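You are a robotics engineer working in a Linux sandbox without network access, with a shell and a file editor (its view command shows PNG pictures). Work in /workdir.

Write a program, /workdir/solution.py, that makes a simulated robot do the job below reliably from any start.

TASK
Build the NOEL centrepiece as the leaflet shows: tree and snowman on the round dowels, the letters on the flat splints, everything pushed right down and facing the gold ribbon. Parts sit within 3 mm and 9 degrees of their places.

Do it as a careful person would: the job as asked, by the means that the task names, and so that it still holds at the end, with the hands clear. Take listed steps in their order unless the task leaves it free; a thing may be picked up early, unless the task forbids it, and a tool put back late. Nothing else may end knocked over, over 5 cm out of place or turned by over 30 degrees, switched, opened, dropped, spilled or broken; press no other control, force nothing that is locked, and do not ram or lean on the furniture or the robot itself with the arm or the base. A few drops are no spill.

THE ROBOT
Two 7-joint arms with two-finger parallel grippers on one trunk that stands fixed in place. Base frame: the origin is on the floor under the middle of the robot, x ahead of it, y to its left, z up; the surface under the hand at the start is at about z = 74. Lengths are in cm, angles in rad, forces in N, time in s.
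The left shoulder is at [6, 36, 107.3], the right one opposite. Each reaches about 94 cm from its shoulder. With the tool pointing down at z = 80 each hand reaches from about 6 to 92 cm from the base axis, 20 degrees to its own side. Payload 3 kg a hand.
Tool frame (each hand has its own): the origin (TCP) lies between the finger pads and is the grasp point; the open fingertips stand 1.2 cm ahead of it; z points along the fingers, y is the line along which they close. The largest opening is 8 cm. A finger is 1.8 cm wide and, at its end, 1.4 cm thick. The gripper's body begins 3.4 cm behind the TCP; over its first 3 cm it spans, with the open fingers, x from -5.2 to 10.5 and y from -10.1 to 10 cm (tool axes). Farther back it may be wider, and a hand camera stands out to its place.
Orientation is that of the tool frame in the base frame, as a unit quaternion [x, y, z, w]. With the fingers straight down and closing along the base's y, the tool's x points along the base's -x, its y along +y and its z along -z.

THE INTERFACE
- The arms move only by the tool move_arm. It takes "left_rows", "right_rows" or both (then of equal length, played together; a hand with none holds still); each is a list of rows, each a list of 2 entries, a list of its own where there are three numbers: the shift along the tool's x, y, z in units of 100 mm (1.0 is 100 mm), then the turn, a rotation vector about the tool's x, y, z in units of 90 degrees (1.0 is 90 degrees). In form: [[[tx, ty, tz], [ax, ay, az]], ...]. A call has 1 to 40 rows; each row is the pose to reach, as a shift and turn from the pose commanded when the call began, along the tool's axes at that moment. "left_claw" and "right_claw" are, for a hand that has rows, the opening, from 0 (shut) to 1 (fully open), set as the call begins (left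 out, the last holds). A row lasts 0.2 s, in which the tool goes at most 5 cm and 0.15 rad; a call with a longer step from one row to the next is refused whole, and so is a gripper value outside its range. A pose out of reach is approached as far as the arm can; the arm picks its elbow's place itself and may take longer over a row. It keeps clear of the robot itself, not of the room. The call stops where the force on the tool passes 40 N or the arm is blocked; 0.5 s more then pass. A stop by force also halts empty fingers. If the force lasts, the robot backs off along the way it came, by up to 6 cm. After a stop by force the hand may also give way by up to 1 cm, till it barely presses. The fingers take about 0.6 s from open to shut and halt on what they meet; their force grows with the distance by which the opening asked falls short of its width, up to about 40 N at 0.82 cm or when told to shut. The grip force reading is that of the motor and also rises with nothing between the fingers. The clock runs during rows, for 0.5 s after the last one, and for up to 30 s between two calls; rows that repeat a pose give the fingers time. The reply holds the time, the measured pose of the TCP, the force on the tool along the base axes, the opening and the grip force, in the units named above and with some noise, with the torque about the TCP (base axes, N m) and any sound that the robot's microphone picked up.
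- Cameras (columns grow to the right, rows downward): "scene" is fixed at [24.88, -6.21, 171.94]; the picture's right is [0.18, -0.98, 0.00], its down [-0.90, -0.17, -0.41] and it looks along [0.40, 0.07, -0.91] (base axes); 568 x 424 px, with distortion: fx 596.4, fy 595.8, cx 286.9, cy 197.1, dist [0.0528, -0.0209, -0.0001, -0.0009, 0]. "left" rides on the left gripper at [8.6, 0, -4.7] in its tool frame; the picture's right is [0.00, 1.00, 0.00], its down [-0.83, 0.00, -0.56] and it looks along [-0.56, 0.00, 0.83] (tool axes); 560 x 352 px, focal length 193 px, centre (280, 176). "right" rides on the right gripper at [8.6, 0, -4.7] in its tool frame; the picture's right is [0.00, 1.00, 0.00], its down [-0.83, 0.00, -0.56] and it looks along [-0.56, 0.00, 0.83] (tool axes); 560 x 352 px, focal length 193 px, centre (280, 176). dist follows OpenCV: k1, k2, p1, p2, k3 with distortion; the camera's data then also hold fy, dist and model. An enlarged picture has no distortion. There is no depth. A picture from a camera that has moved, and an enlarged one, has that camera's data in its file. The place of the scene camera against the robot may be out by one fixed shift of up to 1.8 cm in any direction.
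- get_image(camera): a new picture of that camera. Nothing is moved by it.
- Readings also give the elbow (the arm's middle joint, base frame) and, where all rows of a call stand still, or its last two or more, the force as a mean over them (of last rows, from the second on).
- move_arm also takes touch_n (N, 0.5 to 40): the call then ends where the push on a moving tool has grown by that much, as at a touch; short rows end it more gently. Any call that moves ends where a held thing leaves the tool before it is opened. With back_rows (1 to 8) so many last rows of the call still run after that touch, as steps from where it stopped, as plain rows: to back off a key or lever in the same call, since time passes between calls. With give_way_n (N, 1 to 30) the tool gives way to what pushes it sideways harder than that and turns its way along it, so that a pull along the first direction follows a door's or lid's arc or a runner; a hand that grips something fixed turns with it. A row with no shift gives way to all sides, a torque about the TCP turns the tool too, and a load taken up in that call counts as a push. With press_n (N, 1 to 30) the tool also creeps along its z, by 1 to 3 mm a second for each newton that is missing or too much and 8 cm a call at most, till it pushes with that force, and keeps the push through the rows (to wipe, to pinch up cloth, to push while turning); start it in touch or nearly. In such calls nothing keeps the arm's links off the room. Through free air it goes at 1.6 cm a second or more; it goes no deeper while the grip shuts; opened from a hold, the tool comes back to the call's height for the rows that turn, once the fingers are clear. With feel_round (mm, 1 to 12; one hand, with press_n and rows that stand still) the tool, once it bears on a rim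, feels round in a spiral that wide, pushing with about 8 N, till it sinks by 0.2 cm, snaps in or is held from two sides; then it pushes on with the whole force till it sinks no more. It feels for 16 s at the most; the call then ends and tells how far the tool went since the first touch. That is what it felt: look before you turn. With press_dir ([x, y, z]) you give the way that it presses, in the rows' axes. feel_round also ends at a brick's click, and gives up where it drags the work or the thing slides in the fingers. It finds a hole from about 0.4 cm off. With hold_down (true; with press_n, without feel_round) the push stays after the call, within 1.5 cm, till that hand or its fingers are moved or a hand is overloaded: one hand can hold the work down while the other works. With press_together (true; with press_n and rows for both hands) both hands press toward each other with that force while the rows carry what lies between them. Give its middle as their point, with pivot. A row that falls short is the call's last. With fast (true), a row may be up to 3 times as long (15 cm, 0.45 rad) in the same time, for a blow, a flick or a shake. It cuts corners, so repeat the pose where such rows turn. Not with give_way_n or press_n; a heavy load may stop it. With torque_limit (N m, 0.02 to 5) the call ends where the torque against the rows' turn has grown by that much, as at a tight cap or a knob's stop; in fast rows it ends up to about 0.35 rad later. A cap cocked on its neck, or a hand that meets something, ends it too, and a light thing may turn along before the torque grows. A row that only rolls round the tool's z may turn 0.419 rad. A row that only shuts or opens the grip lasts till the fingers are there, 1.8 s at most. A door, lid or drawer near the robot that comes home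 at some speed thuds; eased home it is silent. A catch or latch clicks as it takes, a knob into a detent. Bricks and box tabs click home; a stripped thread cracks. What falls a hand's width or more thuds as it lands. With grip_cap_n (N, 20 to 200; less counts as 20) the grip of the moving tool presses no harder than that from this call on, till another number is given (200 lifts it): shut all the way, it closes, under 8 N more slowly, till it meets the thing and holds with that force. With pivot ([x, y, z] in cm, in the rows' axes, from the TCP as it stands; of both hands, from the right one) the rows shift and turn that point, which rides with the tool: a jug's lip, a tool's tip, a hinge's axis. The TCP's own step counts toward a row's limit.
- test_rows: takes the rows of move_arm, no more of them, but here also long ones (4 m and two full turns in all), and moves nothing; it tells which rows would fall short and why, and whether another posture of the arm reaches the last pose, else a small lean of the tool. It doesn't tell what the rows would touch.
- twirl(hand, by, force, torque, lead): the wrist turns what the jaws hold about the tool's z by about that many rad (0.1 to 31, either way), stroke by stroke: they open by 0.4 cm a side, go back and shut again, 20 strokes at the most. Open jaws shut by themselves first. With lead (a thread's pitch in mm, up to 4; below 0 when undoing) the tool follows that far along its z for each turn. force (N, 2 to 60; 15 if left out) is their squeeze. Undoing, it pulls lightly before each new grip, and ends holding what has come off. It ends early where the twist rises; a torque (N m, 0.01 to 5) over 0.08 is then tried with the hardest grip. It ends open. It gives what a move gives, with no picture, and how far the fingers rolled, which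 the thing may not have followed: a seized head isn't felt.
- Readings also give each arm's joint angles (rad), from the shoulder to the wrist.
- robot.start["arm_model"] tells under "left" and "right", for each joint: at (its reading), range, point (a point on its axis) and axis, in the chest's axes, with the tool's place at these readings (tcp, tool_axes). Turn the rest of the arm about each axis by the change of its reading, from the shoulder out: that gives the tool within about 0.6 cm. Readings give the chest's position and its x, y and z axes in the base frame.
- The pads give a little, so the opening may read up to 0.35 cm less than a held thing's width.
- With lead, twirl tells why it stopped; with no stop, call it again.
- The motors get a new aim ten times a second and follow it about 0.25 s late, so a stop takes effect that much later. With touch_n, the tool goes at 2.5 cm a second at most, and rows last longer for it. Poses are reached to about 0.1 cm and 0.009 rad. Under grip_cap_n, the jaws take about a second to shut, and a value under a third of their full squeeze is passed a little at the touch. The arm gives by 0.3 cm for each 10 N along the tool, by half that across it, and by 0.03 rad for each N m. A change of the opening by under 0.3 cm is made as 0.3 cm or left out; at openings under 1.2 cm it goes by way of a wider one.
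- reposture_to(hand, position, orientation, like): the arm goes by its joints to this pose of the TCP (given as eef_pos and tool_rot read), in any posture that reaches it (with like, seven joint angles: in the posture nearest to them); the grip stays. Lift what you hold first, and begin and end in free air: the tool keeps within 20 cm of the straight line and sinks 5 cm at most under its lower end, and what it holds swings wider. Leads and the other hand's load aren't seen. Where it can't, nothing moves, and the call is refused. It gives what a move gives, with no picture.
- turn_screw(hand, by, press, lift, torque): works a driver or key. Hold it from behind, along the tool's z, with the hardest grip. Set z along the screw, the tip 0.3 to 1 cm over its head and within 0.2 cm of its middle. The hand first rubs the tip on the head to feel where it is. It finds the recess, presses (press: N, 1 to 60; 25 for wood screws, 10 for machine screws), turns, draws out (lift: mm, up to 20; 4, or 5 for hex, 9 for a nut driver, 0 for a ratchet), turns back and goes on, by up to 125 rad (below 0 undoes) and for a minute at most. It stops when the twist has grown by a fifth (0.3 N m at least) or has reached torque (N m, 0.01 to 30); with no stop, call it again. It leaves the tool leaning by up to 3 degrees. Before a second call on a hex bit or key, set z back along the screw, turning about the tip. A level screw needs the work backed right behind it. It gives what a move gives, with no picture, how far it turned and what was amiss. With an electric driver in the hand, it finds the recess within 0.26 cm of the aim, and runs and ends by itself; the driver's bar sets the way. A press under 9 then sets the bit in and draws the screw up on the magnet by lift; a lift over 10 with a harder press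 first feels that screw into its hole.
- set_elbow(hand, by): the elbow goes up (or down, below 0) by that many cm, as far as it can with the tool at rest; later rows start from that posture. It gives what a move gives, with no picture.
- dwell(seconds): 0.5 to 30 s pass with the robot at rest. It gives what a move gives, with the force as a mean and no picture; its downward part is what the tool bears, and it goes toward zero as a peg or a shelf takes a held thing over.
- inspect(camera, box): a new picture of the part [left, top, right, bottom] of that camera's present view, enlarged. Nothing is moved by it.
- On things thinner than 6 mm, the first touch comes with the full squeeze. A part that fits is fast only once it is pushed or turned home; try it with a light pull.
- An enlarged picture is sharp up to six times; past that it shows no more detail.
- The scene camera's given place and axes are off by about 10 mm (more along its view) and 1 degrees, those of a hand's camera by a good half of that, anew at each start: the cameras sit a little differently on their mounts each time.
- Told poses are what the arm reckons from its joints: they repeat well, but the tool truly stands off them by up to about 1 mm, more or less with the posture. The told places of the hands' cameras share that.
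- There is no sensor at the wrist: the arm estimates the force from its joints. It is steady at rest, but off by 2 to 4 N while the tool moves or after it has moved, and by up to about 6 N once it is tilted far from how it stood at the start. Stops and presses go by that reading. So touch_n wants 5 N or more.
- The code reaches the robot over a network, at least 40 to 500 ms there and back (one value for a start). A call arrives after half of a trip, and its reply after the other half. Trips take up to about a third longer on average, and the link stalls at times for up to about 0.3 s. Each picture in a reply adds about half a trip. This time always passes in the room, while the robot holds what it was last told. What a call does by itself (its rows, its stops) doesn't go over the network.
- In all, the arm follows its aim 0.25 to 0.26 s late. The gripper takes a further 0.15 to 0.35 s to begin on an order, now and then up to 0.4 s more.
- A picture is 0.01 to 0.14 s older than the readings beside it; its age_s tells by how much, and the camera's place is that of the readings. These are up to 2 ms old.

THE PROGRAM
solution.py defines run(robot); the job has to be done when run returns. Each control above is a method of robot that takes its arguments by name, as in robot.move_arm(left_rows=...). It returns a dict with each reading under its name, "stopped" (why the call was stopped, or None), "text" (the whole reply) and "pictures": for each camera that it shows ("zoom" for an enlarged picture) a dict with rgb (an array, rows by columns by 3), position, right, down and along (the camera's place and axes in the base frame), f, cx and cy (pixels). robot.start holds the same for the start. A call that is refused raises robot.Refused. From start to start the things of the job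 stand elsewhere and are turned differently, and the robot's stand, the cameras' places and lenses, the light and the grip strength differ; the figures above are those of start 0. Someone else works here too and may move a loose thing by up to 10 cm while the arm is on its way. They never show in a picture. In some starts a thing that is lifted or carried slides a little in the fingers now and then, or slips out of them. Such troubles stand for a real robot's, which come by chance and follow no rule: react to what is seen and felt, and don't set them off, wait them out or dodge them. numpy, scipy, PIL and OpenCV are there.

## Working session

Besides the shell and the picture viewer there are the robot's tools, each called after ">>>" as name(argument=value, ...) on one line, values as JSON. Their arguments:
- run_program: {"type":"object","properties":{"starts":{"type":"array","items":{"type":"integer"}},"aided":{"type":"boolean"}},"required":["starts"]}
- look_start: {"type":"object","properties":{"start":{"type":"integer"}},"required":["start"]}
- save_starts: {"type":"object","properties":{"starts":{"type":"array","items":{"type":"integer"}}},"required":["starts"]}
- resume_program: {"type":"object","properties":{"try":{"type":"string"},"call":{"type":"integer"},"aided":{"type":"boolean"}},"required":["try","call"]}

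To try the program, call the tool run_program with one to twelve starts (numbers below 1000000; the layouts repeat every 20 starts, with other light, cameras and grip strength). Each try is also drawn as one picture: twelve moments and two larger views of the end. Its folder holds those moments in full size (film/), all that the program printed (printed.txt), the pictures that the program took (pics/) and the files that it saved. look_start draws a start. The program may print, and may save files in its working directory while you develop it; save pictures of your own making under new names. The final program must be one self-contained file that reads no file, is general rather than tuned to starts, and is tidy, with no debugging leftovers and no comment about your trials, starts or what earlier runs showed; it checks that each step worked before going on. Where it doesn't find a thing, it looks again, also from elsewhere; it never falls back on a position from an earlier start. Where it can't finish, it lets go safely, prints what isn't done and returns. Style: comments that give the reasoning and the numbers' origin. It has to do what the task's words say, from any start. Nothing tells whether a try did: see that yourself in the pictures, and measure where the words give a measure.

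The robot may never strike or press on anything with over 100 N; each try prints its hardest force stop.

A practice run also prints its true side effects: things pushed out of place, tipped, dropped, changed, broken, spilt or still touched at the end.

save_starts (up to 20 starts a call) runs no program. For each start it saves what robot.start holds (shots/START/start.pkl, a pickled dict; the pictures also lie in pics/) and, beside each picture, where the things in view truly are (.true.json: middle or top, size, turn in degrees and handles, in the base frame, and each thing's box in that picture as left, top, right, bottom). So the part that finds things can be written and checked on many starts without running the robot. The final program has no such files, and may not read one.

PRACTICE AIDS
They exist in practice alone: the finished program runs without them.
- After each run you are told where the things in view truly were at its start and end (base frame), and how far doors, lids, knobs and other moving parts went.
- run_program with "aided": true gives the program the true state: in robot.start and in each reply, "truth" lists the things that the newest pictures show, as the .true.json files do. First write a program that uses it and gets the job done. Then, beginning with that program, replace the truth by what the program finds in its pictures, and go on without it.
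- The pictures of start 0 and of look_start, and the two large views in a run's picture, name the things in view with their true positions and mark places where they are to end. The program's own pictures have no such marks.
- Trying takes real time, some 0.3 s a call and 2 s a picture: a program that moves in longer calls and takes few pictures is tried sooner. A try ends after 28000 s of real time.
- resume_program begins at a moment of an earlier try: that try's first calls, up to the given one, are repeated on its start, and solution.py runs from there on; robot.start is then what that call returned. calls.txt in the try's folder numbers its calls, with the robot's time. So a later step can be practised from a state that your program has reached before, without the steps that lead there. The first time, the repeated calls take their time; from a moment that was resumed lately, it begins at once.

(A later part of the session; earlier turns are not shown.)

```bash
cd /workdir/dev; cat src/f_plan.py src/d_hand.py
```

```text
# ---------------------------------------------------------------- choosing a grip

# Start and goal are the part's poses. The hand opens to `opening`, and lets go `rise` over the goal.
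# A plan whose goal is its start only takes the part up, to pass it to the other hand.
Plan = namedtuple("Plan", "cost arm part grip opening start goal rise")
TOUCH, GAP = 0.25, 0.18  # the hand keeps at least this far from things: sideways, and over them
LET_GO = 0.3  # how far each finger opens past a part to let it go
STAND_OFF = 18  # a hand that has drawn back so far is clear of the other one, however that is turned
MEETING = (54, 0, 105)  # between the shoulders, and half a palm's length over the finished tree


def crowding(relief, points):
    """A cost for coming close to things."""
    return sum(cost for berth, cost in ((0.5, 1.0), (0.75, 0.4), (1.25, 0.2)) if relief.rise(points, berth) > 0)


def trail(points, step):
    """Points of a hand, with where they are as it comes or leaves along its fingers."""
    return np.vstack([points - EZ * step * k for k in range(3)])


def by_cost(plans):
    return sorted((plan for plan in plans if plan.cost < np.inf), key=lambda plan: plan.cost)


class Planner:
    """Weighs the ways to take one part from one pose to another."""

    def __init__(self, bench, arms, part, *without):
        self.bench, self.arms, self.part = bench, arms, part
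        self.around = bench.relief(part, *without)
        self.hands, self.releases, self.seatings = {}, {}, {}

    def hand(self, tool, *openings):
        if openings not in self.hands:
            self.hands[openings] = hand_points(*openings)
        return apply(tool, self.hands[openings])

    def has_room(self, tool, grip, opening, itself, margin=1.0):
        """Whether the hand can get round the part and close, with a share of its usual margins."""
        points, closed = self.hand(tool, opening), self.hand(tool, grip.width)
        return max(self.around.rise(points, margin * TOUCH), self.around.rise(closed, 0), itself.rise(points, 0)) < -margin * GAP

    def grasps(self, start, grips):
        """A plan to take the part up from a pose, for each arm and each of the grips that has room."""
        itself, found = Relief([(self.part.shape, start)], 0), []
        for grip in grips:
            tool, options = start @ grip.tool, []
            for room, cost in ((0.7, 0), (0.4, 0.5)) if -tool[2, 2] > np.cos(STEEPEST) else ():
                opening = min(grip.width + 2 * room, FULL_OPENING)
                if self.has_room(tool, grip, opening, itself):
                    options.append((grip.cost + cost + crowding(self.around, self.hand(tool, opening)), opening))
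            if options:
                cost, opening = min(options)
                found += [Plan(cost + arm.strain(tool), arm, self.part, grip, opening, start, start, 0) for arm in self.arms]
        return by_cost(found)

    def release(self, arm, tool, grip, slide):
        """The cost of letting go with the tool at a pose, and how far it has to stay above that."""
        key = (np.round(tool, 2) + 0.0).tobytes(), grip.width, slide
        if key not in self.releases:
            points = self.hand(tool, grip.width, grip.width + 2 * LET_GO)
            rise = max(self.around.rise(points, TOUCH) + GAP, 0)
            cost = 0.1 * rise + crowding(self.around, points + EZ * (rise + GAP)) if rise <= slide else np.inf
            self.releases[key] = {other: (cost + other.strain(shifted(tool, EZ * rise)), rise) for other in self.arms}
        return self.releases[key][arm]

    def plans(self, grasps, goals, slide=0.0):
        """The ways from any of the grasps to any of the goals, the best first."""
        found = []
        for plan, goal in itertools.product(grasps, goals):
            if -(goal @ plan.grip.tool)[2, 2] > np.cos(STEEPEST):
                cost, rise = self.release(plan.arm, goal @ plan.grip.tool, plan.grip, slide)
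                found.append(plan._replace(cost=plan.cost + cost, goal=goal, rise=rise))
        return by_cost(found)

    def seating(self, grasps):
        return self.plans(grasps, self.part.turns(self.bench.seat(self.part)), self.part.slide)

    def to_seat(self, start):
        return self.seating(self.grasps(start, self.part.grips))

    def free_spots(self, count=4):
        """Points on the board with the most room round them, near ones first, 5 cm apart or more."""
        bench = self.bench
        cells = apply(bench.frame, np.mgrid[-8:15:1.0, -34:35:1.0, BOARD_TOP:0:9].reshape(3, -1).T)
        vacant = np.uint8(self.around.grown[0] < cells[0, 2] + 0.1)
        room = cv2.distanceTransform(vacant, cv2.DIST_L2, 5)[tuple(self.around.cells(cells).T)] * Relief.CELL
        merit = np.minimum(room, 7) - 0.1 * np.linalg.norm(cells - self.part.place(), axis=1)
        spots = []
        for k in np.argsort(-merit):
            if room[k] > 4 and len(spots) < count and all(np.linalg.norm(cells[k] - spot) >= 5 for spot in spots):
                spots.append(cells[k])
        return spots

    def stood_on(self, spot):
        """The part standing on a spot, in eight turns."""
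        return [self.part.shape.set_on(spot, axes) for axes in turns_about_z(np.eye(3), 8)]

    # ------------------------------------------------------------ where no grip has room

    def ways_out(self):
        """(cost, shift) for the straight ways on which the part can slide, those that end in the open first."""
        points, found = apply(self.part.pose, self.part.shape.skin), []
        ground = points[:, 2].min()
        for way in lathe([(1, 0)], 16):
            for length in range(1, 3 if self.part.ball else 7):  # a ball would roll out from under the fingers
                moved = points + way * length
                # The table may end a few cm past the board.
                here, there = (self.bench.off_board(p.mean(0)) for p in (points, moved))
                if self.around.rise(moved, 0) > 0.3 or there > max(here, 2.5):
                    break
                tight = sum(self.around.heights(moved, berth).max() > ground + 0.4 for berth in (1, 2, 3))
                falls = self.around.heights(moved).min() < ground - 0.4
                found.append((tight + 1.5 * falls + 0.1 * abs(length - 3), way * length))
        return sorted(found, key=lambda entry: entry[0])

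    def touches(self):
        """(cost, arm, tool pose) for the ways to set the shut fingertips on the part, over its weight if they can."""
        itself, found = Relief([(self.part.shape, self.part.pose)], 0), []
        weight = apply(self.part.pose, self.part.shape.skin.mean(0))
        sole = np.mgrid[-0.6:0.7:0.2, -1.2:1.3:0.2, 1.2:2].reshape(3, -1).T  # the fingers' ends, less a rim of 3 mm
        for shift, yaw, lean in itertools.product(np.mgrid[-1.2:1.3:0.6, -1.2:1.3:0.6, :1].reshape(3, -1).T, ALL_ROUND[::2],
                                                  (0 * EX, *lathe([(0.3, 0)], 4))):
            tool = tool_pose(weight + shift, yaw, lean)
            tool = shifted(tool, EZ * itself.rise(self.hand(tool, 0), 0))
            points = apply(tool, sole)
            bearing = points[points[:, 2] - itself.heights(points) < 0.15]
            if len(bearing) and self.around.rise(self.hand(tool, 0), TOUCH) < 0:
                cost = np.linalg.norm((bearing.mean(0) - weight)[:2]) + 2 / len(bearing) + crowding(self.around, self.hand(tool, 0) + EZ * GAP)
                found += [(cost + arm.strain(tool), arm, tool) for arm in self.arms]
        return sorted((entry for entry in found if entry[0] < np.inf), key=lambda entry: entry[0])

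    def sweeps(self, tool, shift):
        """Whether the shut hand has room all along a shift."""
        return all(self.around.rise(self.hand(tool, 0) + share * shift, TOUCH) < 0 for share in np.linspace(0, 1, 5))

    def drags(self):
        """(arm, tool pose, shift) for the ways to drag the part under the fingertips, the best first."""
        pairs = itertools.product(self.ways_out(), self.touches()[:40])
        for (_, shift), (_, arm, tool) in sorted(pairs, key=lambda pair: pair[0][0] + pair[1][0]):
            if self.sweeps(tool, shift):
                yield arm, tool, shift

    def pushes(self):
        """The same for the ways to push it from behind, in line with its weight and 5 mm over its ground."""
        itself, points = Relief([(self.part.shape, self.part.pose)], 0), apply(self.part.pose, self.part.shape.skin)
        tools = [tool_pose(points.mean(0), yaw, lean) for lean in (0 * EX, *lathe([(0.4, 0)], 4)) for yaw in ALL_ROUND[::3]]
        tools = [shifted(tool, EZ * (points[:, 2].min() + 0.5 - self.hand(tool, 0)[:, 2].min())) for tool in tools]
        for (_, shift), tool in itertools.product(self.ways_out(), tools):
            starts = (shifted(tool, -back * unit(shift)) for back in np.arange(2, 7, 0.25))
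            start = next((start for start in starts if itself.rise(self.hand(start, 0), TOUCH) < 0), None)
            if start is not None and self.sweeps(start, shift + 2 * TOUCH * unit(shift)):
                yield min(self.arms, key=lambda arm: arm.strain(start)), start, shift + 2 * TOUCH * unit(shift)

    # ------------------------------------------------------------ from hand to hand

    def takers(self, giver, grip, held, margin):
        """Plans by which the other hand can take the part out of a grip and seat it, the best first."""
        part, taker = self.part, next(arm for arm in self.arms if arm is not giver)
        if taker not in self.seatings:
            plans = self.seating([Plan(g.cost, taker, part, g, g.width + 1.2, None, None, 0) for g in part.grips])
            self.seatings[taker] = by_cost({id(plan.grip): plan for plan in reversed(plans)}.values())
        fingers = KDTree(trail(finger_points(grip.shut or grip.width, grip.width + 2 * LET_GO), 1.5))
        body = KDTree(trail(HAND_SKIN, 3))
        for plan in self.seatings[taker]:
            tool = held @ plan.grip.tool
            if tool[2, 2] < 0.2:  # the hands come from sides that are about a right angle apart, or more
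                tips = apply(tool, trail(finger_points(plan.opening, plan.grip.shut or plan.grip.width), 1.5))
                # Each tool stands 1 mm off its reading, and 0.01 rad, which tells at the palms' ends.
                if not any(np.isfinite(tree.query(points, distance_upper_bound=berth + margin)[0]).any() for tree, points, berth in (
                        (fingers, tips, 0.25), (body, tips, 0.5), (fingers, apply(tool, HAND_SKIN), 0.5),
                        (body, apply(tool, trail(HAND_SKIN, 3)), 0.6))):
                    if part.shape.distance(apply(plan.grip.tool, trail(hand_points(plan.opening), 1.5))).min() > 0.15:
                        yield plan

    def meetings(self, giver, grip, held, margin=0.0):
        """(cost, the giver's tool pose, the taker's plan) for the ways to meet, the easiest first.
        Each hand points towards the other, so that the arms don't cross."""
        found = []
        for plan in itertools.islice(self.takers(giver, grip, held, margin), 8):
            for lean, bearing, yaw in itertools.product(np.arange(0.3, 1.6, 0.21), (0, 0.4), ALL_ROUND):
                mine = tool_pose(MEETING, yaw, turn(EZ * bearing * giver.side) @ EX * -lean * giver.side)
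                theirs = mine @ held @ plan.grip.tool
                if theirs[1, 2] * giver.side > 0.25 and theirs[0, 2] > -0.2:
                    strain = sum(arm.strain(tool @ pose(EZ * -back), 1.6, 0.9)
                                 for arm, tool in ((giver, mine), (plan.arm, theirs)) for back in (0, STAND_OFF))
                    found.append((plan.cost + 0.15 * strain, mine, plan))
        return sorted((entry for entry in found if entry[0] < np.inf), key=lambda entry: entry[0])

    def relays(self):
        """Plans to take a fallen part up so that the other hand can get at it, the best first."""
        part = self.part
        starts = [part.pose] if part.stances else [part.pose, part.end_for_end(part.pose)]
        plans = by_cost(plan for start in starts if part.fallen() for plan in self.grasps(start, part.spares))
        for margin, plan in itertools.product((0.3, 0), plans[:60]):  # the part may shift as the jaws close
            if self.meetings(plan.arm, plan.grip, inverse(plan.grip.tool), margin):
                yield plan
# ---------------------------------------------------------------- room for the hand

# One finger in the tool frame, its pad's face on y = 0: the tip, then the shank that flares out behind.
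FINGER = Shape([("white", box((-0.92, -0.03, -0.9), (0.92, 1.48, 1.2))),
                ("white", np.vstack([box((-0.95, 0.6, -0.9), (0.95, 1.48, -0.89)),
                                     box((-1.1, 1.6, -3.6), (1.1, 2.8, -2.3))]))], spacing=0.15)
PAD_MIDDLE = 0.3  # ahead of the TCP
# The rest of the hand as it shows in the other hand's camera, grown by 2 mm: the palm's front and
# back, the box beside it, the camera's stalk, the camera and the wrist.
HAND_SKIN = np.vstack([Convex(corners).skin(spacing) for corners, spacing in (
    (box((-2.5, -10.4, -6), (2.5, 10.4, -3.2)), 0.5), (box((-3.2, -10.4, -11), (3.2, 10.4, -5.8)), 0.7),
    (box((-5.4, -1.8, -8.2), (-2.5, 1.8, -4.4)), 0.5), (box((2, -0.9, -9.2), (8, 0.9, -4.8)), 0.5),
    (box((7.1, -2, -8.2), (11.5, 2, -3.4)), 0.5), (lathe([(5.7, -10.8), (7, -28)], 16), 1.0))])


def in_the_way(view, shape):
    """What the hand puts between its camera and a shape: its fingers and what they hold."""
    things = [(FINGER, pose(EY * side * view.opening / 2, turn(EZ * np.pi * (side < 0)))) for side in (1, -1)]
    if view.load and view.load.part.shape is not shape:
        things.append((view.load.part.shape, view.load.pose))
    return [(thing, view.tool @ where) for thing, where in things]


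def finger_points(*openings):
    """Points all over the fingers, at each of the openings."""
    return np.vstack([(FINGER.skin + EY * opening / 2) * (1, side, 1) for side in (1, -1) for opening in openings])


def hand_points(*openings):
    return np.vstack([HAND_SKIN, finger_points(*openings)])


class Relief:
    """How high things stand over each cell of the table. The hand always comes and leaves straight
    down and up, so what is clear of this relief is clear on the way, too."""
    CELL, CORNER, SIZE = 0.125, np.array([10.0, -70.0]), np.array([880, 1120])

    def __init__(self, things, floor):
        heights = np.full(self.SIZE, floor, np.float32)
        for shape, placed in things:
            for piece in shape.pieces:
                corners = self.cells(apply(placed, piece.corners))
                window = tuple(map(slice, corners.min(0), corners.max(0) + 1))
                places = np.moveaxis(np.mgrid[window], 0, -1) * self.CELL + self.CORNER - placed[:2, 3]
                normals = piece.normals @ placed[:3, :3].T
                slopes = np.where(np.abs(normals[:, 2]) < 1e-6, 1e-6, normals[:, 2])
                levels = placed[2, 3] - (places @ normals[:, :2].T + piece.offsets) / slopes
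                top, bottom = levels[..., slopes > 0].min(-1), levels[..., slopes < 0].max(-1)
                heights[window] = np.maximum(heights[window], np.where(top > bottom, top, floor))
        self.grown = {0: heights}

    def cells(self, points):
        return np.clip(np.rint((points[..., :2] - self.CORNER) / self.CELL).astype(int), 0, self.SIZE - 1)

    def heights(self, points, berth=0):
        """The height of the highest thing within a berth of each point, seen from above."""
        if berth not in self.grown:
            size = 2 * round(berth / self.CELL) + 1
            self.grown[berth] = cv2.dilate(self.grown[0], cv2.getStructuringElement(cv2.MORPH_ELLIPSE, (size, size)))
        return self.grown[berth][tuple(self.cells(points).T)]

    def rise(self, points, berth):
        """How far points have to be raised to be clear by a berth; below 0 if they are clear."""
        return (self.heights(points, berth) - points[:, 2]).max()
```

```bash
cd /workdir/dev; cat src/a_head.py src/d_arm.py; cat hook_log.py; cat lg.sh
```

```text
"""Builds the NOEL centrepiece in the leaflet's order."""
import contextlib
import copy
import itertools
from collections import namedtuple

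import cv2
import numpy as np
from scipy import linalg, ndimage
from scipy.optimize import least_squares
from scipy.spatial import ConvexHull, KDTree
from scipy.spatial.transform import Rotation

# ---------------------------------------------------------------- geometry
# Lengths are in cm. A pose is a 4 x 4 matrix.

EX, EY, EZ = np.eye(3)


def unit(v):
    return np.asarray(v, float) / max(np.linalg.norm(v), 1e-12)


def turn(rotvec):
    return Rotation.from_rotvec(np.asarray(rotvec, float)).as_matrix()


def rotvec_of(matrix):
    return Rotation.from_matrix(matrix[:3, :3]).as_rotvec()


def pose(place=(0, 0, 0), axes=None):
    result = np.eye(4)
    result[:3, 3] = place
    if axes is not None:
        result[:3, :3] = axes
    return result


def squared(p):
    """The pose with its axes made square again, after rounding or many products."""
    return pose(p[:3, 3], turn(rotvec_of(p)))


def inverse(p):
    return pose(-p[:3, :3].T @ p[:3, 3], p[:3, :3].T)


def apply(p, points):
    return np.asarray(points, float) @ p[:3, :3].T + p[:3, 3]


def shifted(p, shift):
    return pose(p[:3, 3] + np.asarray(shift, float), p[:3, :3])


def at_height(p, z):
    return shifted(p, EZ * (z - p[2, 3]))


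def wrap(angle):
    return (angle + np.pi) % (2 * np.pi) - np.pi


def swing(a, b):
    """The shortest turn, as a rotation vector, that takes direction a to direction b."""
    axis = np.cross(a, b)
    if np.linalg.norm(axis) < 1e-9:
        axis = np.cross(a, EX if abs(a[0]) < 0.9 else EY) * 1e-9
    return unit(axis) * np.arctan2(np.linalg.norm(axis), np.dot(a, b))


def tilt_of(p):
    """How far a part's own z leans from upright."""
    return np.arccos(np.clip(p[2, 2], -1, 1))


def yaw_of(p):
    """A part's turn about the vertical, once its lean is taken out."""
    upright = turn(swing(p[:3, 2], EZ)) @ p[:3, :3]
    return np.arctan2(upright[1, 0], upright[0, 0])


def gap(a, b):
    """The distance and the angle between two poses."""
    return np.linalg.norm(a[:3, 3] - b[:3, 3]), np.linalg.norm(rotvec_of(a[:3, :3] @ b[:3, :3].T))
# ---------------------------------------------------------------- the arms

DOWN = np.diag([-1.0, 1.0, -1.0])  # fingers straight down, closing along the base's y
# A hand camera in its tool frame, from the robot's data. Columns: right, down, along.
MOUNT = pose((8.58, 0, -4.63), np.array([[0, 1, 0], [-0.8268, 0, -0.5625], [-0.5625, 0, 0.8268]]).T)
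CAMERA_F, CAMERA_SIZE = 193.4, (560, 352)
FULL_OPENING, MOST_ROWS = 8.0, 40
STEEPEST = 1.1  # leaning further at the table, the hand would bring the forearm down among the things
UNTWISTED = [0, -0.8, 0, 2.65, 0, 1.3, 0]  # joint angles with the hand pointing down near the shoulder

Load = namedtuple("Load", "part grip pose")  # what a hand holds, how, and its pose in the tool frame


class Mishap(Exception):
    """A step did not go as planned."""


def tool_pose(place, yaw=0.0, lean=(0, 0, 0)):
    """The tool pointing down, turned by yaw about the vertical, then leaned by a rotation vector."""
    return pose(place, turn(lean) @ turn(EZ * yaw) @ DOWN)


def yaw_and_lean(tool):
    lean = swing(-EZ, tool[:3, 2])
    flat = turn(-lean) @ tool[:3, :3] @ DOWN
    return np.arctan2(flat[1, 0], flat[0, 0]), lean


class Arm:
    """One arm with its camera. Rows are relative to the commanded pose, which no reading
    gives, so that pose is tracked here as the aim."""

    def __init__(self, robot, name, both):
        self.robot, self.name, self.both = robot, name, both
        self.side = 1 if name == "left" else -1
        self.shoulder = np.array([6.0, 36.0 * self.side, 107.3])
        self.mount, self.gains = MOUNT, np.ones(3)  # the camera's true mount and white, once calibrated
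        self.trim = np.eye(4)  # from the TCP's reading to the TCP that goes with the camera's told place
        self.load = None
        self.read(robot.start)
        self.aim = self.measured

    def read(self, reply):
        axes = Rotation.from_quat(reply[self.name + "_tool_rot"]).as_matrix()
        self.measured = pose(reply[self.name + "_eef_pos"], axes) @ self.trim
        self.joints = np.array(reply[self.name + "_joint angles"])
        self.force = np.array(reply[self.name + "_contact_force"])
        self.width, self.squeeze = reply[self.name + "_gripper_width"], reply[self.name + "_grasp_force"]

    def wrist_yaw(self, tool):
        """The tool's yaw, unwrapped to what the last joint can reach, and the margin to that
        joint's stops. The joint reads about the yaw less the bearing from the shoulder, and
        runs from -3.65 to 2.08 rad (mirrored in the two arms)."""
        away = tool[:3, 3] - self.shoulder
        middle = np.arctan2(away[1], away[0]) - self.side * 0.785
        off = wrap(yaw_and_lean(tool)[0] - middle)
        return middle + off, 2.86 - abs(off)

    def stretch(self, tool):
        """How far the wrist is from the shoulder. By the arm's model it lies 21 cm behind the TCP
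        and 8.8 cm off the tool's axis, on the arm's side."""
        away = apply(tool, EZ * -21) - self.shoulder
        return np.hypot(away @ tool[:3, 2], np.linalg.norm(np.cross(away, tool[:3, 2])) - 8.8)

    def strain(self, tool, steepest=STEEPEST, leeway=0.5):
        """A cost for leaning the tool and for nearing a joint's stop. The elbow is straight at a stretch
        of 72 cm and shut at 21; there the arm swings into a posture that reaches less."""
        margin, lean, stretch = self.wrist_yaw(tool)[1], np.arccos(np.clip(-tool[2, 2], -1, 1)), self.stretch(tool)
        if margin < 0.1 or lean > steepest or not 23 < stretch < 70:
            return np.inf
        return (2 * max(leeway - margin, 0) - 0.02 * margin + 0.1 * max(stretch - 60, 28 - stretch, 0) + 0.01 * stretch
                + 1.5 * lean ** 2)

    def between(self, start, goals, step=4.0, turn_step=0.13):
        """Poses on straight lines from start through the goals, turning the way round that the wrist allows."""
        poses = []
        for a, b in zip([start, *goals], goals):
            ends = np.array([(*p[:3, 3], self.wrist_yaw(p)[0], *yaw_and_lean(p)[1]) for p in (a, b)])
            change = ends[1] - ends[0]
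            angle = abs(change[3]) + np.linalg.norm(change[4:])
            count = int(np.ceil(max(np.linalg.norm(change[:3]) / step, angle / turn_step, 1e-6)))
            poses += [tool_pose(v[:3], v[3], v[4:]) for v in np.linspace(*ends, count + 1)[1:]]
        return poses

    def rows(self, poses):
        rows, turned = [], np.zeros(3)
        for step in (self.trim @ inverse(self.aim) @ p @ inverse(self.trim) for p in poses):
            # Past half a turn, the rotation vector has to run on rather than flip.
            short = rotvec_of(step)
            turned = min((short, short - 2 * np.pi * unit(short)), key=lambda v: np.linalg.norm(v - turned))
            rows.append([list(step[:3, 3] / 10), list(turned / (np.pi / 2))])
        return {self.name + "_rows": rows}

    def reaches(self, *goals, least_stretch=22.5):
        """Whether the arm can follow straight lines through the goals."""
        if min(map(self.stretch, self.between(self.aim, goals, 3, 0.3))) < min(least_stretch, self.stretch(self.aim)):
            return False
        try:
            return "fall short" not in self.robot.test_rows(**self.rows(self.between(self.aim, goals, 20, 0.7)))["text"]
        except self.robot.Refused:
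            return False

    def twist(self):
        """Where the upper arm passes the vertical, the joints at its two ends wind up against each other,
        by up to about 0.8 rad; a long lean does that to the forearm. Wound up, they meet their stops early."""
        return np.abs(self.joints[[2, 4]]).max()

    def untwist(self, goal):
        """Goes to a pose in free air by the joints, with the elbow up."""
        told = goal @ inverse(self.trim)
        try:
            reply = self.robot.reposture_to(hand=self.name, position=list(told[:3, 3]), like=UNTWISTED,
                                            orientation=list(Rotation.from_matrix(told[:3, :3]).as_quat()))
        except self.robot.Refused:
            return
        for arm in self.both:
            arm.read(reply)
            arm.aim = arm.measured

    def play(self, poses, **options):
        """One call through the poses. Returns why it stopped, or None."""
        try:
            reply = self.robot.move_arm(**self.rows(poses), **options)
        except self.robot.Refused as refusal:
            raise Mishap(f"a move was refused ({refusal})")
        for arm in self.both:
            arm.read(reply)
            # After a stop, and at rest in free air, the commanded pose is the measured one.
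            if reply["stopped"] or gap(poses[0], poses[-1])[0] > 2 and "touch_n" not in options:
                arm.aim = arm.measured
            elif arm is self:
                arm.aim = poses[-1]
        distance, angle = gap(poses[-1], self.measured)
        return reply["stopped"] or ("the arm fell short" if distance > 1 or angle > 0.05 else None)

    def attempt(self, *goals, step=4.0, opening=None, **options):
        """Moves along straight lines through the goals. Returns why it stopped, or None."""
        if opening is not None:
            options[self.name + "_claw"] = float(opening / FULL_OPENING)
        poses = [*self.between(self.aim, goals, step), goals[-1]]  # the repeat lets it settle
        alarms = 0
        while poses:
            why = self.play(poses[:MOST_ROWS], **options)
            if not why:
                poses = poses[MOST_ROWS:]
            elif "left the tool" in why and alarms < 3 and (not self.load or self.holds()):
                # Foam that settles in the jaws is reported as lost, too: go on from here.
                nearest = np.argmin([np.dot(gap(self.aim, p), (1, 10)) for p in poses[:MOST_ROWS]])
                poses, alarms = self.between(self.aim, [*poses[nearest + 1:], poses[-1]], step), alarms + 1
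            else:
                return why
        return None

    def move(self, *goals, **options):
        why = self.attempt(*goals, **options)
        if why:
            raise Mishap(why)

    def wait(self):
        self.read(self.robot.dwell(seconds=0.5))

    def claw(self, opening, cap=200, rest=2):
        """Sets the fingers, which start up to 0.75 s late and take up to 1 s. Returns whether they
        came to rest for that many half seconds: on foam they overshoot and may hunt."""
        self.play([self.aim] * 4, **{self.name + "_claw": float(opening / FULL_OPENING)}, grip_cap_n=cap)
        widths = [self.width]
        for _ in range(3 * rest):
            self.wait()
            widths.append(self.width)
            if len(widths) > rest and np.ptp(widths[-rest - 1:]) < 0.08:
                return True
        return False

    def close(self, opening, width):
        """Closes on a width to an opening, or shut. Returns whether the fingers came to rest."""
        # Closing, they may stop 1.5 mm past their aim; opening, they don't. So a slight squash is reached from below.
        if 0 < width - opening < 0.2:
            self.claw(opening - 0.35)
        # Only the wooden sticks are under 1 cm. With the full squeeze, a jam is felt before they slip.
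        return self.claw(opening, rest=5) if opening else self.claw(0, cap=200 if width < 1 else 20)

    def holds(self):
        """Whether the fingers press on something. Empty, they read under 0.3 N unless they are shut."""
        for _ in range(3):
            if self.squeeze > 0.6 and self.width > 0.08:
                return True
            self.wait()
        return False

    def view(self, reply, camera):
        """The view in a reply. Hand and eye have to agree, so the readings are trimmed to it."""
        view = View(reply["pictures"][camera], self)
        change = inverse(self.measured) @ view.tool
        self.trim, self.aim, self.measured = squared(self.trim @ change), squared(self.aim @ change), view.tool
        return view

    def picture(self, points=None):
        """A picture, enlarged to the given points if there are any."""
        if points is None:
            return self.view(self.robot.get_image(camera=self.name), self.name)
        seen = apply(inverse(self.measured @ self.mount), points)
        size = np.array(CAMERA_SIZE, float)
        pixels = np.clip(CAMERA_F * seen[:, :2] / np.maximum(seen[:, 2:], 1) + size / 2, 0, size)
        low, high = pixels.min(0), pixels.max(0)
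        half = size / 2 * np.clip(((high - low) / size).max(), 1 / 6, 1)  # sharp up to six times
        middle = np.clip((low + high) / 2, half, size - half)
        window = [int(round(v)) for v in (*(middle - half), *(middle + half))]
        return self.view(self.robot.inspect(camera=self.name, box=window), "zoom")

    def panorama(self):
        """The camera's whole view at twice the size, from its four quarters."""
        width, height = CAMERA_SIZE[0] // 2, CAMERA_SIZE[1] // 2
        quarters = [self.robot.inspect(camera=self.name, box=[x, y, x + width, y + height])["pictures"]["zoom"]
                    for y in (0, height) for x in (0, width)]
        return View({**quarters[0], "rgb": stitch([quarter["rgb"] for quarter in quarters])}, self)
# ---- dev hook: logging
import pickle, time, os, traceback
np.set_printoptions(precision=2,suppress=True,linewidth=200)
LOG=open('log.txt','w'); ST=dict(t=0,calls=0,n=0,truth=[]); FITS=[]; RT={}
def log(*a): print('%4d %5.0f'%(ST['calls'],ST['t']),*a,file=LOG,flush=True)
class Spy:
    def __init__(s,r): s.r=r; s.start=r.start; s.Refused=r.Refused
    def __getattr__(s,k):
        f=getattr(s.r,k)
        def g(**kw):
            ST['calls']+=1
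            t0=time.time(); r=f(**kw); e=RT.setdefault(k,[0,0]); e[0]+=1; e[1]+=time.time()-t0
            ST['t']=r.get('time_s',ST['t'])
            if r.get('truth'): ST['truth']=r['truth']
            if k=='move_arm':
                n='left' if 'left_rows' in kw else 'right'
                tail=[l for l in r['text'].split('\n') if 'heard' in l or 'sound' in l]
                if r['stopped'] or tail: log('   STOP',(r['stopped'] or '').split(';')[0][11:],tail,r[n+'_eef_pos'],r[n+'_contact_force'])
            if k=='test_rows' and 'short' in r['text']: log('   test',r['text'][:5],r['text'].split('(',1)[-1][:110])
            return r
        return g
def draw(shape,placed,view,others=(),warp=np.eye(4)):
    img=np.ascontiguousarray(np.uint8(np.clip(view.rgb,0,255)))
    index,crease,points,pixels,normals=outline(shape,warp@placed,view,[*others,*in_the_way(view,shape)])
    if len(index)<2: return img
    off,sure=find_edges(view,pixels,normals,shape.paints[index],crease,0.08*np.median(view.scale(points)))
    for p,s in zip(pixels,sure):
        cv2.circle(img,tuple(int(round(x)) for x in p*16),24,(0,255,255) if s>0.5 else (255,0,255),-1,cv2.LINE_AA,4)
    return img
_bfit=Bench.fit
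def bfit(self,thing,guess,views,**o):
    r=_bfit(self,thing,guess,views,**o); del FITS[:-150]; FITS.append((thing,guess,views,o,r,self.solids(thing,self.leaflet)[1:])); return r
Bench.fit=bfit
def dump(tag,thing):
    F=[f for f in FITS if f[0] is thing]
    if not F: return ''
    thing,guess,views,o,(X,sc,seen),others=max(F,key=lambda f:f[4][1]); ST['n']+=1
    name='%03d_%s_%s'%(ST['n'],tag,thing.name[4:].replace("'s ",'_').replace(' ','_'))
    os.makedirs('ov',exist_ok=True)
    if views: cv2.imwrite('ov/'+name+'.jpg',np.hstack([draw(thing.shape,X,v,others,squashed(v,o.get('squash',(1,))[0])) for v in views[:2]])[...,::-1])
    pickle.dump(dict(guess=guess,X=X,o=o,thing=thing.name,others=[(t.name,t.pose) for t in JOB[0].bench.things if t.pose is not None and t is not thing],frame=JOB[0].bench.frame,
        views=[dict(tool=v.tool,camera=v.camera,f=v.f,middle=v.middle,jpg=cv2.imencode('.png',np.uint8(np.clip(v.rgb,0,255)))[1],opening=v.opening,gains=v.gains,load=v.load and (v.load.part.name,v.load.pose)) for v in views]),open('ov/'+name+'.pkl','wb'))
    d=apply(X,thing.shape.middle)-apply(guess,thing.shape.middle)
    return '[%d] sc %.2f seen %.0f d %s r %s n%d'%(ST['n'],sc,seen,d,np.degrees(rotvec_of(X@inverse(guess))).round(1),len(F))
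def wrapm(cls,name,after=None,before=None):
    f=getattr(cls,name)
    def g(self,*a,**k):
        if before: before(self,*a,**k)
        try: r=f(self,*a,**k)
        except Mishap as e:
            if after: after(self,'MISHAP',*a,**k)
            log('  MISHAP',name,e); raise
        if after: after(self,r,*a,**k)
        return r
    setattr(cls,name,g)
def pl(s,r,poses,**o):
    if r and 'short' in r: log('   play',r,'miss %.2f %.3f'%gap(poses[-1],s.measured),'trim',s.trim[:3,3])
wrapm(Arm,'play',pl)
def clear(*a,**k): FITS.clear()
def say(p):
    g=p.grip.tool; y,l=yaw_and_lean(p.goal@g); y0,l0=yaw_and_lean(p.start@g)
    return f"{p.part.name} {p.arm.name} cost {p.cost:.2f} w {p.grip.width:.1f} open {p.opening:.1f} at {(g[:3,3]+.3*g[:3,2]).round(1)} from {p.part.place().round(1)} yaw {np.degrees(y0):.0f} to {p.goal[:3,3].round(1)} yaw {np.degrees(y):.0f} lean {np.degrees(l[:2]).round()} rise {p.rise:.2f}"
def ih(s,r,arm,*a):
    if not isinstance(r,str): LAST['held']=r
    rel='' if isinstance(r,str) else 'rel %s %s'%(((r@arm.load.grip.tool)@pose(EZ*.3))[:3,3]-EZ*.3,np.degrees(rotvec_of(r@arm.load.grip.tool)).round(1))
    log('   hand w',arm.width,'N',arm.squeeze,rel,dump('hand',arm.load.part).split(' d ')[0],'n',len(FITS),'z %.2f'%arm.measured[2,3],'F',arm.force)
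wrapm(Job,'in_hand',ih,clear)
wrapm(Job,'sight',lambda s,r,arm,part,h: log('   sight',r if isinstance(r,str) else r-apply(s.bench.frame,part.seat+EZ*part.depth),dump('peg',part.peg) if part.peg else ''),clear)
wrapm(Job,'examine',lambda s,r,part: log('  examine',part.name,'' if part.pose is None else (apply(inverse(s.bench.frame),part.place())-part.seat-part.shape.middle,'yaw %.1f tilt %.1f'%(np.degrees(yaw_of(part.pose)),np.degrees(tilt_of(part.pose)))),dump('exam',part).split(' d ')[0]),clear)
wrapm(Job,'pick',None,lambda s,p: log('PICK',say(p),'q',p.arm.joints))
LAST={}
wrapm(Job,'sink',lambda s,r,arm,e,t,w: log('   sink',w,r,'' if isinstance(r,str) else 'foot %s'%((arm.measured@LAST['held']-e)[:3,3])))
wrapm(Job,'adjust',None,lambda s,p: log('ADJUST',say(p)))
wrapm(Job,'let_go',None,lambda s,arm,pl: log('   let go w',arm.width,arm.squeeze,'F',arm.force,'foot',(arm.measured@LAST.get('held',np.eye(4))-pl)[:3,3]))
wrapm(Arm,'close',lambda s,r,o,w: log('   close %.2f'%o,r,s.width,s.squeeze))
wrapm(Arm,'untwist',lambda s,r,g: log('   untwist',s.name,s.joints))
wrapm(Job,'next_step',lambda s,r,p: time.process_time()-LAST['c']>8 and log('   planned in %.0f'%(time.process_time()-LAST['c'])),lambda s,p: LAST.update(c=time.process_time()))
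wrapm(Job,'pick'); wrapm(Job,'insert'); wrapm(Job,'set_down')
wrapm(Job,'calibrate',lambda s,r,arm,p: log('calib',arm.name,r if r is None or isinstance(r,str) else r[:3,3]))
wrapm(Job,'put_away',None,lambda s,a: log('PUT AWAY'))
def rf(s,r,thing,views,close=True):
    if close or not r: log('   refit',thing.name,r,dump('refit',thing))
wrapm(Bench,'refit',rf,clear)
def fnd(s,r,views):
    log('find: missing',[t.name for t in s.things if t.pose is None],'found',[(t.name,t.place().round(1).tolist(),round(np.degrees(tilt_of(t.pose)))) for t in ST['miss'] if t.pose is not None] if len(ST['miss'])<6 else '','cpu %.0f'%(time.process_time()-ST['c']))
    if len(ST['miss'])<6 or any(t.pose is None for t in s.things):
        ST['n']+=1; os.makedirs('ov',exist_ok=True)
        pickle.dump(dict(missing=[t.name for t in ST['miss']],poses=[t.pose for t in s.things],done=[p.done for p in s.parts],frame=s.frame,views=[dict(tool=v.tool,camera=v.camera,f=v.f,middle=v.middle,jpg=cv2.imencode('.jpg',np.uint8(np.clip(v.rgb,0,255)),[1,97])[1],opening=v.opening,gains=v.gains,load=None) for v in views]),open('ov/%03d_find.pkl'%ST['n'],'wb'))
    FITS.clear()
def fnd0(s,views): ST['miss']=[t for t in s.things if t.pose is None]; ST['c']=time.process_time()
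wrapm(Bench,'find',fnd,fnd0)
def checkpoint(s,part):
    if part.steps>1: return
    pickle.dump(dict(frame=s.bench.frame,poses=[t.pose for t in s.bench.things],done=[p.done for p in s.bench.parts],arms=[(a.mount,a.gains,a.trim,a.aim) for a in s.arms],call=ST['calls']),open('state_%02d.pkl'%s.bench.parts.index(part),'wb'))
    log('== BUILD',s.bench.parts.index(part),part.name)
wrapm(Job,'step',None,checkpoint)
wrapm(Job,'study',lambda s,r,part: log('  study',part.name,'' if part.pose is None else (part.place().round(1),'up',part.pose[:3,2],'yaw %.0f'%np.degrees(yaw_of(part.pose))),dump('study',part)),clear)
def pres(s,r,g):
    if not isinstance(r,str): log('PRESENT',say(r[0]._replace(start=r[0].goal)),'giver z',g.measured[:3,2],'taker z',r[1][:3,2],'q',g.joints)
wrapm(Job,'present',pres); wrapm(Job,'hand_over'); wrapm(Job,'withdraw',None,lambda s,a: log('   withdraw',a.name,[(b.width,b.squeeze,b.force) for b in s.arms]))
wrapm(Job,'drag',lambda s,r,p: log('   dragged to',s.active.measured[:3,3],'F',s.active.force),lambda s,p: log('DRAG',p.name,p.place()))
JOB=[]
def run(robot):
    job=Job(Spy(robot)); JOB.append(job); t0=time.time()
    if robot.start['time_s']>1:
        words=open('/workdir/dev/resume.txt').read().split(); S=pickle.load(open(words[0],'rb'))
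        ST['calls']=S['call']
        def prepare():
            job.bench=Bench(S['frame'])
            for t,p in zip(job.bench.things,S['poses']): t.pose=p
            for t,d in zip(job.bench.parts,S['done']): t.done=d
            for a,v in zip(job.arms,S['arms']): a.mount,a.gains,a.trim,a.aim=v; a.read(robot.start)
            if words[1:]:
                p=job.bench.parts[int(words[1])]; p.pose=None; p.last_place=np.array(words[2:5],float); p.steps=1
                for a in job.arms: a.aim=a.measured
                globals().get('DROPPED',set()).add(int(words[1]))
        job.prepare=prepare
    job.work()
    import resource; log('END cpu %.0f real %.0f MB %d'%(time.process_time(),time.time()-t0,resource.getrusage(0).ru_maxrss//1024),{k:(v[0],round(v[1])) for k,v in RT.items()})
#!/bin/bash
# compact log view: lg.sh RUN from to
grep -v "   test" /workdir/runs/$1/log.txt | awk -v a=${2:-0} -v b=${3:-99999} '$1>=a && $1<=b {$2=""; print}' | grep -v "refit.*True" | sed 's/ seen [0-9]* / /; s/ F \[.*//; s/ q \[.*//; s/ \+/ /g; s/\[ /[/g' | cut -c1-180
```

```bash
cd /workdir/dev; grep -n "== BUILD" ../runs/054_start96/log.txt; grep -v "   test" ../runs/054_start96/log.txt | awk '$1>=600 && $1<=900' | cut -c1-230
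```

```text
4: 100    91 == BUILD 0 the tree's dowel
20: 153   172 == BUILD 1 the snowman's dowel
36: 204   222 == BUILD 2 the largest tier
51: 260   279 == BUILD 3 the large tier
66: 316   337 == BUILD 4 the small tier
81: 372   394 == BUILD 5 the smallest tier
95: 421   444 == BUILD 6 the star
111: 472   492 == BUILD 7 the body
133: 571   613 == BUILD 8 the head
149: 656   720 == BUILD 9 the hat
165: 707   777 == BUILD 10 the O's splint
181: 760   831 == BUILD 11 the N's splint
198: 813   888 == BUILD 12 the E's splint
214: 864   939 == BUILD 13 the L's splint
230: 915   994 == BUILD 14 the N
247: 979  1072 == BUILD 15 the L
275:1086  1188 == BUILD 16 the O
292:1146  1251 == BUILD 17 the E
320:1256  1378 == BUILD 2 the largest tier
322:1265  1384 == BUILD 3 the large tier
324:1274  1390 == BUILD 4 the small tier
326:1283  1396 == BUILD 5 the smallest tier
328:1292  1401 == BUILD 6 the star
330:1301  1407 == BUILD 7 the body
 603   660    close 2.90 True 2.85 2.4
 604   660    hand w 2.85 N 2.4 rel [-0.1  -0.01 -0.06] [0.1 1.6 1.1] [80] sc 0.79 seen 16 n 1 z 76.96 F [ 2.  -0.7  1.7]
 607   663    hand w 2.85 N 2.4 rel [-0.12 -0.01 -0.06] [0.  1.5 1.2] [81] sc 0.95 seen 16 n 1 z 79.91 F [2.  0.3 0.6]
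 616   674    sight [-0.01  0.05  0.12] [82] sc 0.97 seen 19 d [ 0.02 -0.02  0.04] r [ 0.1 -0.2  0.2] n1
 619   675    hand w 2.85 N 2.7 rel [-0.15 -0.   -0.02] [-0.1  1.7  0.9] [83] sc 0.92 seen 16 n 1 z 92.42 F [ 1.5 -0.7 -0.6]
 621   677    hand w 2.85 N 2.3 rel [-0.15 -0.   -0.02] [-0.1  1.8  0.9] [84] sc 0.91 seen 16 n 1 z 89.78 F [ 2.4 -0.8  0.9]
 625   682    hand w 2.85 N 2.4 rel [-0.16  0.   -0.03] [0.  1.7 0.8] [85] sc 0.89 seen 16 n 3 z 88.11 F [1.2 0.7 2.5]
 625   682    sink 0.55 True foot [ 0.04 -0.    0.12]
 629   690    let go w 3.7 0.0 F [2.2 0.7 0.9] foot [ 0.   -0.03 -0.08]
 656   720   examine the head (array([-0.05,  0.02,  0.13]), 'yaw 0.8 tilt 0.2') [86] sc 0.87 seen 69
 656   720 == BUILD 9 the hat
 657   720 PICK the hat right cost 1.70 w 2.2 open 3.6 at [0.  0.  1.7] from [ 50.3 -39.7  75.8] yaw 177 to [ 53.3 -12.2  85.6] yaw 75 lean [ 0. -0.] rise 0.00 q [ 0.45  0.17  0.06  2.28 -0.01  0.7   1.92]
 661   731    refit the hat True [87] sc 0.83 seen 19 d [-0.04  0.02  0.06] r [ 0.3 -0.2  0.1] n1
 664   736    refit the hat True [88] sc 0.86 seen 27 d [-0.04 -0.01  0.02] r [-0.2  0.7 -0.4] n1
 667   741    close 0.00 True 1.37 19.1
 668   741    hand w 1.37 N 19.1 rel [-0.08 -0.01 -0.03] [-0.2 -1.2  0.1] [89] sc 0.89 seen 19 n 1 z 76.82 F [ 1.1 -0.6  0. ]
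 671   744    hand w 1.37 N 18.4 rel [-0.09 -0.01 -0.02] [-0.3 -1.1  0.1] [90] sc 0.91 seen 19 n 1 z 79.75 F [ 0.9 -0.6  0.5]
 680   752    sight [-0.02  0.06  0.1 ] [91] sc 0.89 seen 6 d [-0.01  0.03 -0.02] r [ 0.2 -0.  -0.1] n1
 683   753    hand w 1.37 N 18.7 rel [-0.09 -0.01 -0.02] [-0.4 -1.1  0.2] [92] sc 0.91 seen 19 n 1 z 92.33 F [ 1.4 -1.1  0.5]
 685   755    hand w 1.37 N 19.1 rel [-0.08 -0.01 -0.02] [-0.2 -0.9  0.2] [93] sc 0.91 seen 19 n 1 z 89.69 F [ 2.1 -0.2  0.5]
 689   760    hand w 1.37 N 19.1 rel [-0.07 -0.   -0.04] [-0.2 -0.4  0.2] [94] sc 0.94 seen 19 n 3 z 88.09 F [ 1.7 -0.4  5. ]
 689   760    sink 0.55 True foot [0.04 0.02 0.18]
 692   763    hand w 2.22 N 21.3 rel [-0.07 -0.    0.03] [-0.1 -1.   0.2] [95] sc 0.91 seen 20 n 3 z 87.53 F [ 1.9 -0.3  3.8]
 692   763    sink 0.8000000000000007 True foot [-0.01  0.07 -0.01]
 692   763    let go w 2.22 21.3 F [ 1.9 -0.3  3.8] foot [-0.01  0.07 -0.11]
 707   777   examine the hat (array([0.01, 0.02, 0.06]), 'yaw 117.7 tilt 0.5') [96] sc 0.91 seen 70
 707   777 == BUILD 10 the O's splint
 710   781 PICK the O's splint left cost 1.13 w 0.3 open 1.7 at [0. 0. 3.] from [44.3 19.  76.3] yaw -90 to [47.1 -2.4 75.5] yaw -90 lean [12.  0.] rise 0.35 q [ 0.01 -0.66 -0.38  2.26 -0.23  1.51 -0.28]
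 714   786    refit the O's splint True [97] sc 0.97 seen 5 d [ 0.02 -0.1   0.  ] r [0.1 0.8 0.1] n1
 717   790    refit the O's splint True [98] sc 0.94 seen 6 d [ 0.   -0.02  0.  ] r [-0.  -0.  -0.3] n1
 720   794    close 0.00 True 0.22 33.0
 721   794    hand w 0.22 N 33.0 rel [-0.07  0.    0.03] [0. 0. 0.] [99] sc 0.95 seen 0 n 1 z 78.02 F [-0.7 -0.7 -0.5]
 724   797    hand w 0.22 N 32.2 rel [-0.07  0.    0.03] [0. 0. 0.] [100] sc 0.97 seen 3 n 1 z 80.97 F [-0.6 -0.7 -2.3]
 733   803    sight [0.07 0.01 0.  ] 
 736   805    hand w 0.22 N 33.1 rel [-0.07  0.    0.03] [0. 0. 0.] [101] sc 0.93 seen 3 n 1 z 86.65 F [-0.8 -0.7 -0.1]
 738   808    hand w 0.22 N 33.1 rel [-0.07  0.    0.03] [0. 0. 0.] [102] sc 0.97 seen 3 n 1 z 82.18 F [-0.3 -1.2  0.4]
 742   812    hand w 0.22 N 32.8 rel [-0.07  0.    0.03] [0. 0. 0.] [103] sc 0.80 seen 2 n 1 z 80.53 F [-0.4 -1.1  2.8]
 742   812    sink 0.55 True foot [-0.06 -0.07  0.13]
 745   816    hand w 0.22 N 33.4 rel [-0.07  0.    0.03] [0. 0. 0.] [104] sc 0.91 seen 0 n 1 z 79.22 F [-0.8 -1.1  0.2]
 745   816    sink 0.8 True foot [-0.03 -0.06  0.07]
 745   816    let go w 0.22 33.4 F [-0.8 -1.1  0.2] foot [-0.03 -0.06  0.38]
 760   831   examine the O's splint (array([ 0.06,  0.01, -0.06]), 'yaw -0.3 tilt 0.8') [105] sc 0.91 seen 10
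 760   831 == BUILD 11 the N's splint
 761   831 PICK the N's splint left cost 1.38 w 0.3 open 1.7 at [0. 0. 3.] from [44.3 21.6 76.3] yaw -90 to [47.1  5.7 75.5] yaw -90 lean [-24.  -0.] rise 0.48 q [ 0.9   0.27 -0.07  2.12  0.02  0.76  0.81]
 765   837    refit the N's splint True [106] sc 0.85 seen 5 d [ 0.02  0.24 -0.02] r [-0.2  0.4 -0.3] n1
 768   841    refit the N's splint True [107] sc 0.84 seen 3 d [-0.05 -0.01  0.03] r [-0.  -0.1  4.7] n1
 771   845    close 0.00 True 0.22 32.8
 772   845    hand w 0.22 N 32.8 rel [-0.  0.  0.] [0. 0. 0.] [108] sc 0.00 seen 0 n 1 z 77.95 F [-1.9 -1.6  2.9]
 775   848    hand w 0.22 N 33.3 rel [-0.  0.  0.] [0. 0. 0.] [109] sc 0.95 seen 3 n 1 z 80.92 F [-0.5 -1.5  0. ]
 784   854    sight [ 0.09 -0.03  0.  ] 
 787   856    hand w 0.22 N 33.1 rel [-0.  0.  0.] [0. 0. 0.] [110] sc 0.95 seen 4 n 1 z 86.61 F [-1.2 -1.   2.3]
 789   858    hand w 0.22 N 32.8 rel [-0.  0.  0.] [0. 0. 0.] [111] sc 0.95 seen 3 n 1 z 82.07 F [-1.4 -1.5  2. ]
 793   863    hand w 0.22 N 33.1 rel [-0.  0.  0.] [0. 0. 0.] [112] sc 0.96 seen 3 n 1 z 80.46 F [-2.8 -0.6  6.2]
 793   863    sink 0.55 True foot [-0.05 -0.02  0.13]
 794   864    STOP row 4 (left hand): the force on the tool changed by as much as was asked [] [47.16, 5.88, 80.29] [-1.2, 0.7, 4.9]
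 796   867    hand w 0.22 N 33.0 rel [-0.  0.  0.] [0. 0. 0.] [113] sc 0.00 seen 0 n 1 z 79.22 F [-0.8  0.9  3.6]
 796   867    sink 0.8 True foot [-0.01 -0.02 -0.03]
 796   867    let go w 0.22 33.0 F [-0.8  0.9  3.6] foot [-0.01 -0.02  0.44]
 813   888   examine the N's splint (array([ 0.1 , -0.02, -0.04]), 'yaw -0.5 tilt 0.2') [114] sc 0.92 seen 10
 813   888 == BUILD 12 the E's splint
 814   888 PICK the E's splint left cost 1.47 w 0.3 open 1.7 at [0. 0. 3.] from [44.3 24.2 76.3] yaw -90 to [47.2 -8.4 75.5] yaw -90 lean [-24.  -0.] rise 0.58 q [ 0.1   0.15  0.62  2.32 -0.14  0.7   0.82]
 818   893    refit the E's splint True [115] sc 0.81 seen 5 d [ 0.06  0.28 -0.02] r [-0.2  0.1 -1.6] n1
 821   897    refit the E's splint True [116] sc 0.76 seen 2 d [-0.04 -0.03  0.03] r [-0.   0.4  0.1] n1
 824   901    close 0.00 True 0.22 33.0
 825   901    hand w 0.22 N 33.0 rel [-0.08  0.   -0.01] [0. 0. 0.] [117] sc 0.00 seen 0 n 1 z 77.92 F [-1.9 -1.5  2.7]
 828   904    hand w 0.22 N 32.9 rel [-0.08  0.   -0.01] [0. 0. 0.] [118] sc 0.96 seen 3 n 1 z 80.93 F [-1.2 -0.9 -0.1]
 837   911    sight [ 0.19 -0.03  0.  ] 
 840   913    hand w 0.22 N 33.1 rel [-0.08  0.   -0.01] [0. 0. 0.] [119] sc 0.97 seen 3 n 1 z 84.86 F [-1.2 -1.4  2. ]
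 842   915    hand w 0.22 N 33.1 rel [-0.08  0.   -0.01] [0. 0. 0.] [120] sc 0.93 seen 4 n 1 z 81.97 F [-0.6 -0.7  3.2]
 846   920    hand w 0.22 N 33.7 rel [-0.08  0.   -0.01] [0. 0. 0.] [121] sc 0.94 seen 3 n 1 z 80.40 F [-1.9  0.6  5.9]
 846   920    sink 0.55 True foot [0.08 0.09 0.12]
 849   922    hand w 0.22 N 33.2 rel [-0.08  0.   -0.01] [0. 0. 0.] [122] sc 0.00 seen 0 n 1 z 79.31 F [-2.7  2.6  3.7]
 849   922    sink 0.8 True foot [ 0.02  0.13 -0.03]
 849   922    let go w 0.22 33.2 F [-2.7  2.6  3.7] foot [0.02 0.13 0.57]
 864   939   examine the E's splint (array([ 0.12, -0.05, -0.03]), 'yaw 1.2 tilt 0.4') [123] sc 0.89 seen 10
 864   939 == BUILD 13 the L's splint
 865   939 PICK the L's splint left cost 2.25 w 0.8 open 2.2 at [0. 0. 3.] from [44.3 26.8 76.3] yaw -180 to [ 47.2 -14.1  75.5] yaw 0 lean [  0. -24.] rise 0.48 q [ 0.7   0.43  0.2   1.94 -0.12  0.79  0.97]
 869   947    refit the L's splint True [124] sc 0.95 seen 5 d [-0.07 -0.06  0.01] r [ 0.  -0.1  0.5] n1
 872   951    refit the L's splint True [125] sc 0.98 seen 4 d [0.02 0.   0.02] r [-0.1  0.   0.9] n1
 875   955    close 0.00 True 0.7 32.8
 876   955    hand w 0.7 N 32.8 rel [ 0. -0. -0.] [0. 0. 0.] [126] sc 0.95 seen 1 n 1 z 78.02 F [-0.7 -0.2  0. ]
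 879   958    hand w 0.7 N 32.8 rel [ 0.03  0.03 -0.02] [ 0.1  1.2 -0.3] [127] sc 0.97 seen 5 n 1 z 81.00 F [-1.1 -0.5 -1.3]
 888   969    sight [ 0.14 -0.05  0.  ] 
 891   971    hand w 0.7 N 32.8 rel [ 0.03  0.03 -0.02] [0.1 1.2 0. ] [128] sc 0.98 seen 5 n 1 z 84.88 F [ 1.1 -1.1  0.9]
 893   973    hand w 0.7 N 33.3 rel [ 0.03  0.03 -0.02] [0.  1.1 0. ] [129] sc 0.99 seen 5 n 1 z 82.09 F [-0.4 -1.1  2.1]
 897   978    hand w 0.7 N 33.4 rel [ 0. -0. -0.] [0. 0. 0.] [130] sc 1.00 seen 3 n 1 z 80.29 F [-1.   0.   2.1]
 897   978    sink 0.55 True foot [ 0.08  0.01 -0.03]
 900   981    hand w 0.7 N 33.0 rel [ 0. -0. -0.] [0. 0. 0.] [131] sc 1.00 seen 1 n 1 z 79.28 F [-1.4 -0.3  2.3]
 900   981    sink 0.8 True foot [0.08 0.05 0.01]
 900   981    let go w 0.7 33.0 F [-1.4 -0.3  2.3] foot [0.08 0.05 0.51]
```

```bash
cd /workdir/runs/054_start96; ls; ls film; head -30 printed.txt; sed -n 700,712p calls.txt | cut -c1-200
```

```text
calls.txt
film
film.png
log.txt
ov
pics
printed.txt
solution.py
state_00.pkl
state_01.pkl
state_02.pkl
state_03.pkl
state_04.pkl
state_05.pkl
state_06.pkl
state_07.pkl
state_08.pkl
state_09.pkl
state_10.pkl
state_11.pkl
state_12.pkl
state_13.pkl
state_14.pkl
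state_15.pkl
state_16.pkl
state_17.pkl
00_0s.png
01_56s.png
02_137s.png
03_215s.png
04_334s.png
05_513s.png
06_710s.png
07_924s.png
08_1140s.png
09_1403s.png
10_1734s.png
11_2055s.png
the body: it is turned
the body: it is turned
the body: it is turned
the body: it is turned
the body: it is turned
the body: it is turned
the body: it is turned
the body: it is turned
the body: it is turned
the body: it is turned
the body: it is turned
the body: it is turned
the body: it is turned
the body: it is turned
Not done: the body
700 774.1 s move_arm
701 774.2 s inspect
702 774.3 s test_rows
703 775.7 s move_arm
704 775.8 s inspect
705 775.9 s test_rows
706 777.3 s move_arm
707 777.3 s inspect
708 777.8 s test_rows
709 781.4 s move_arm
710 781.6 s test_rows
711 781.7 s test_rows
712 786.1 s move_arm
```

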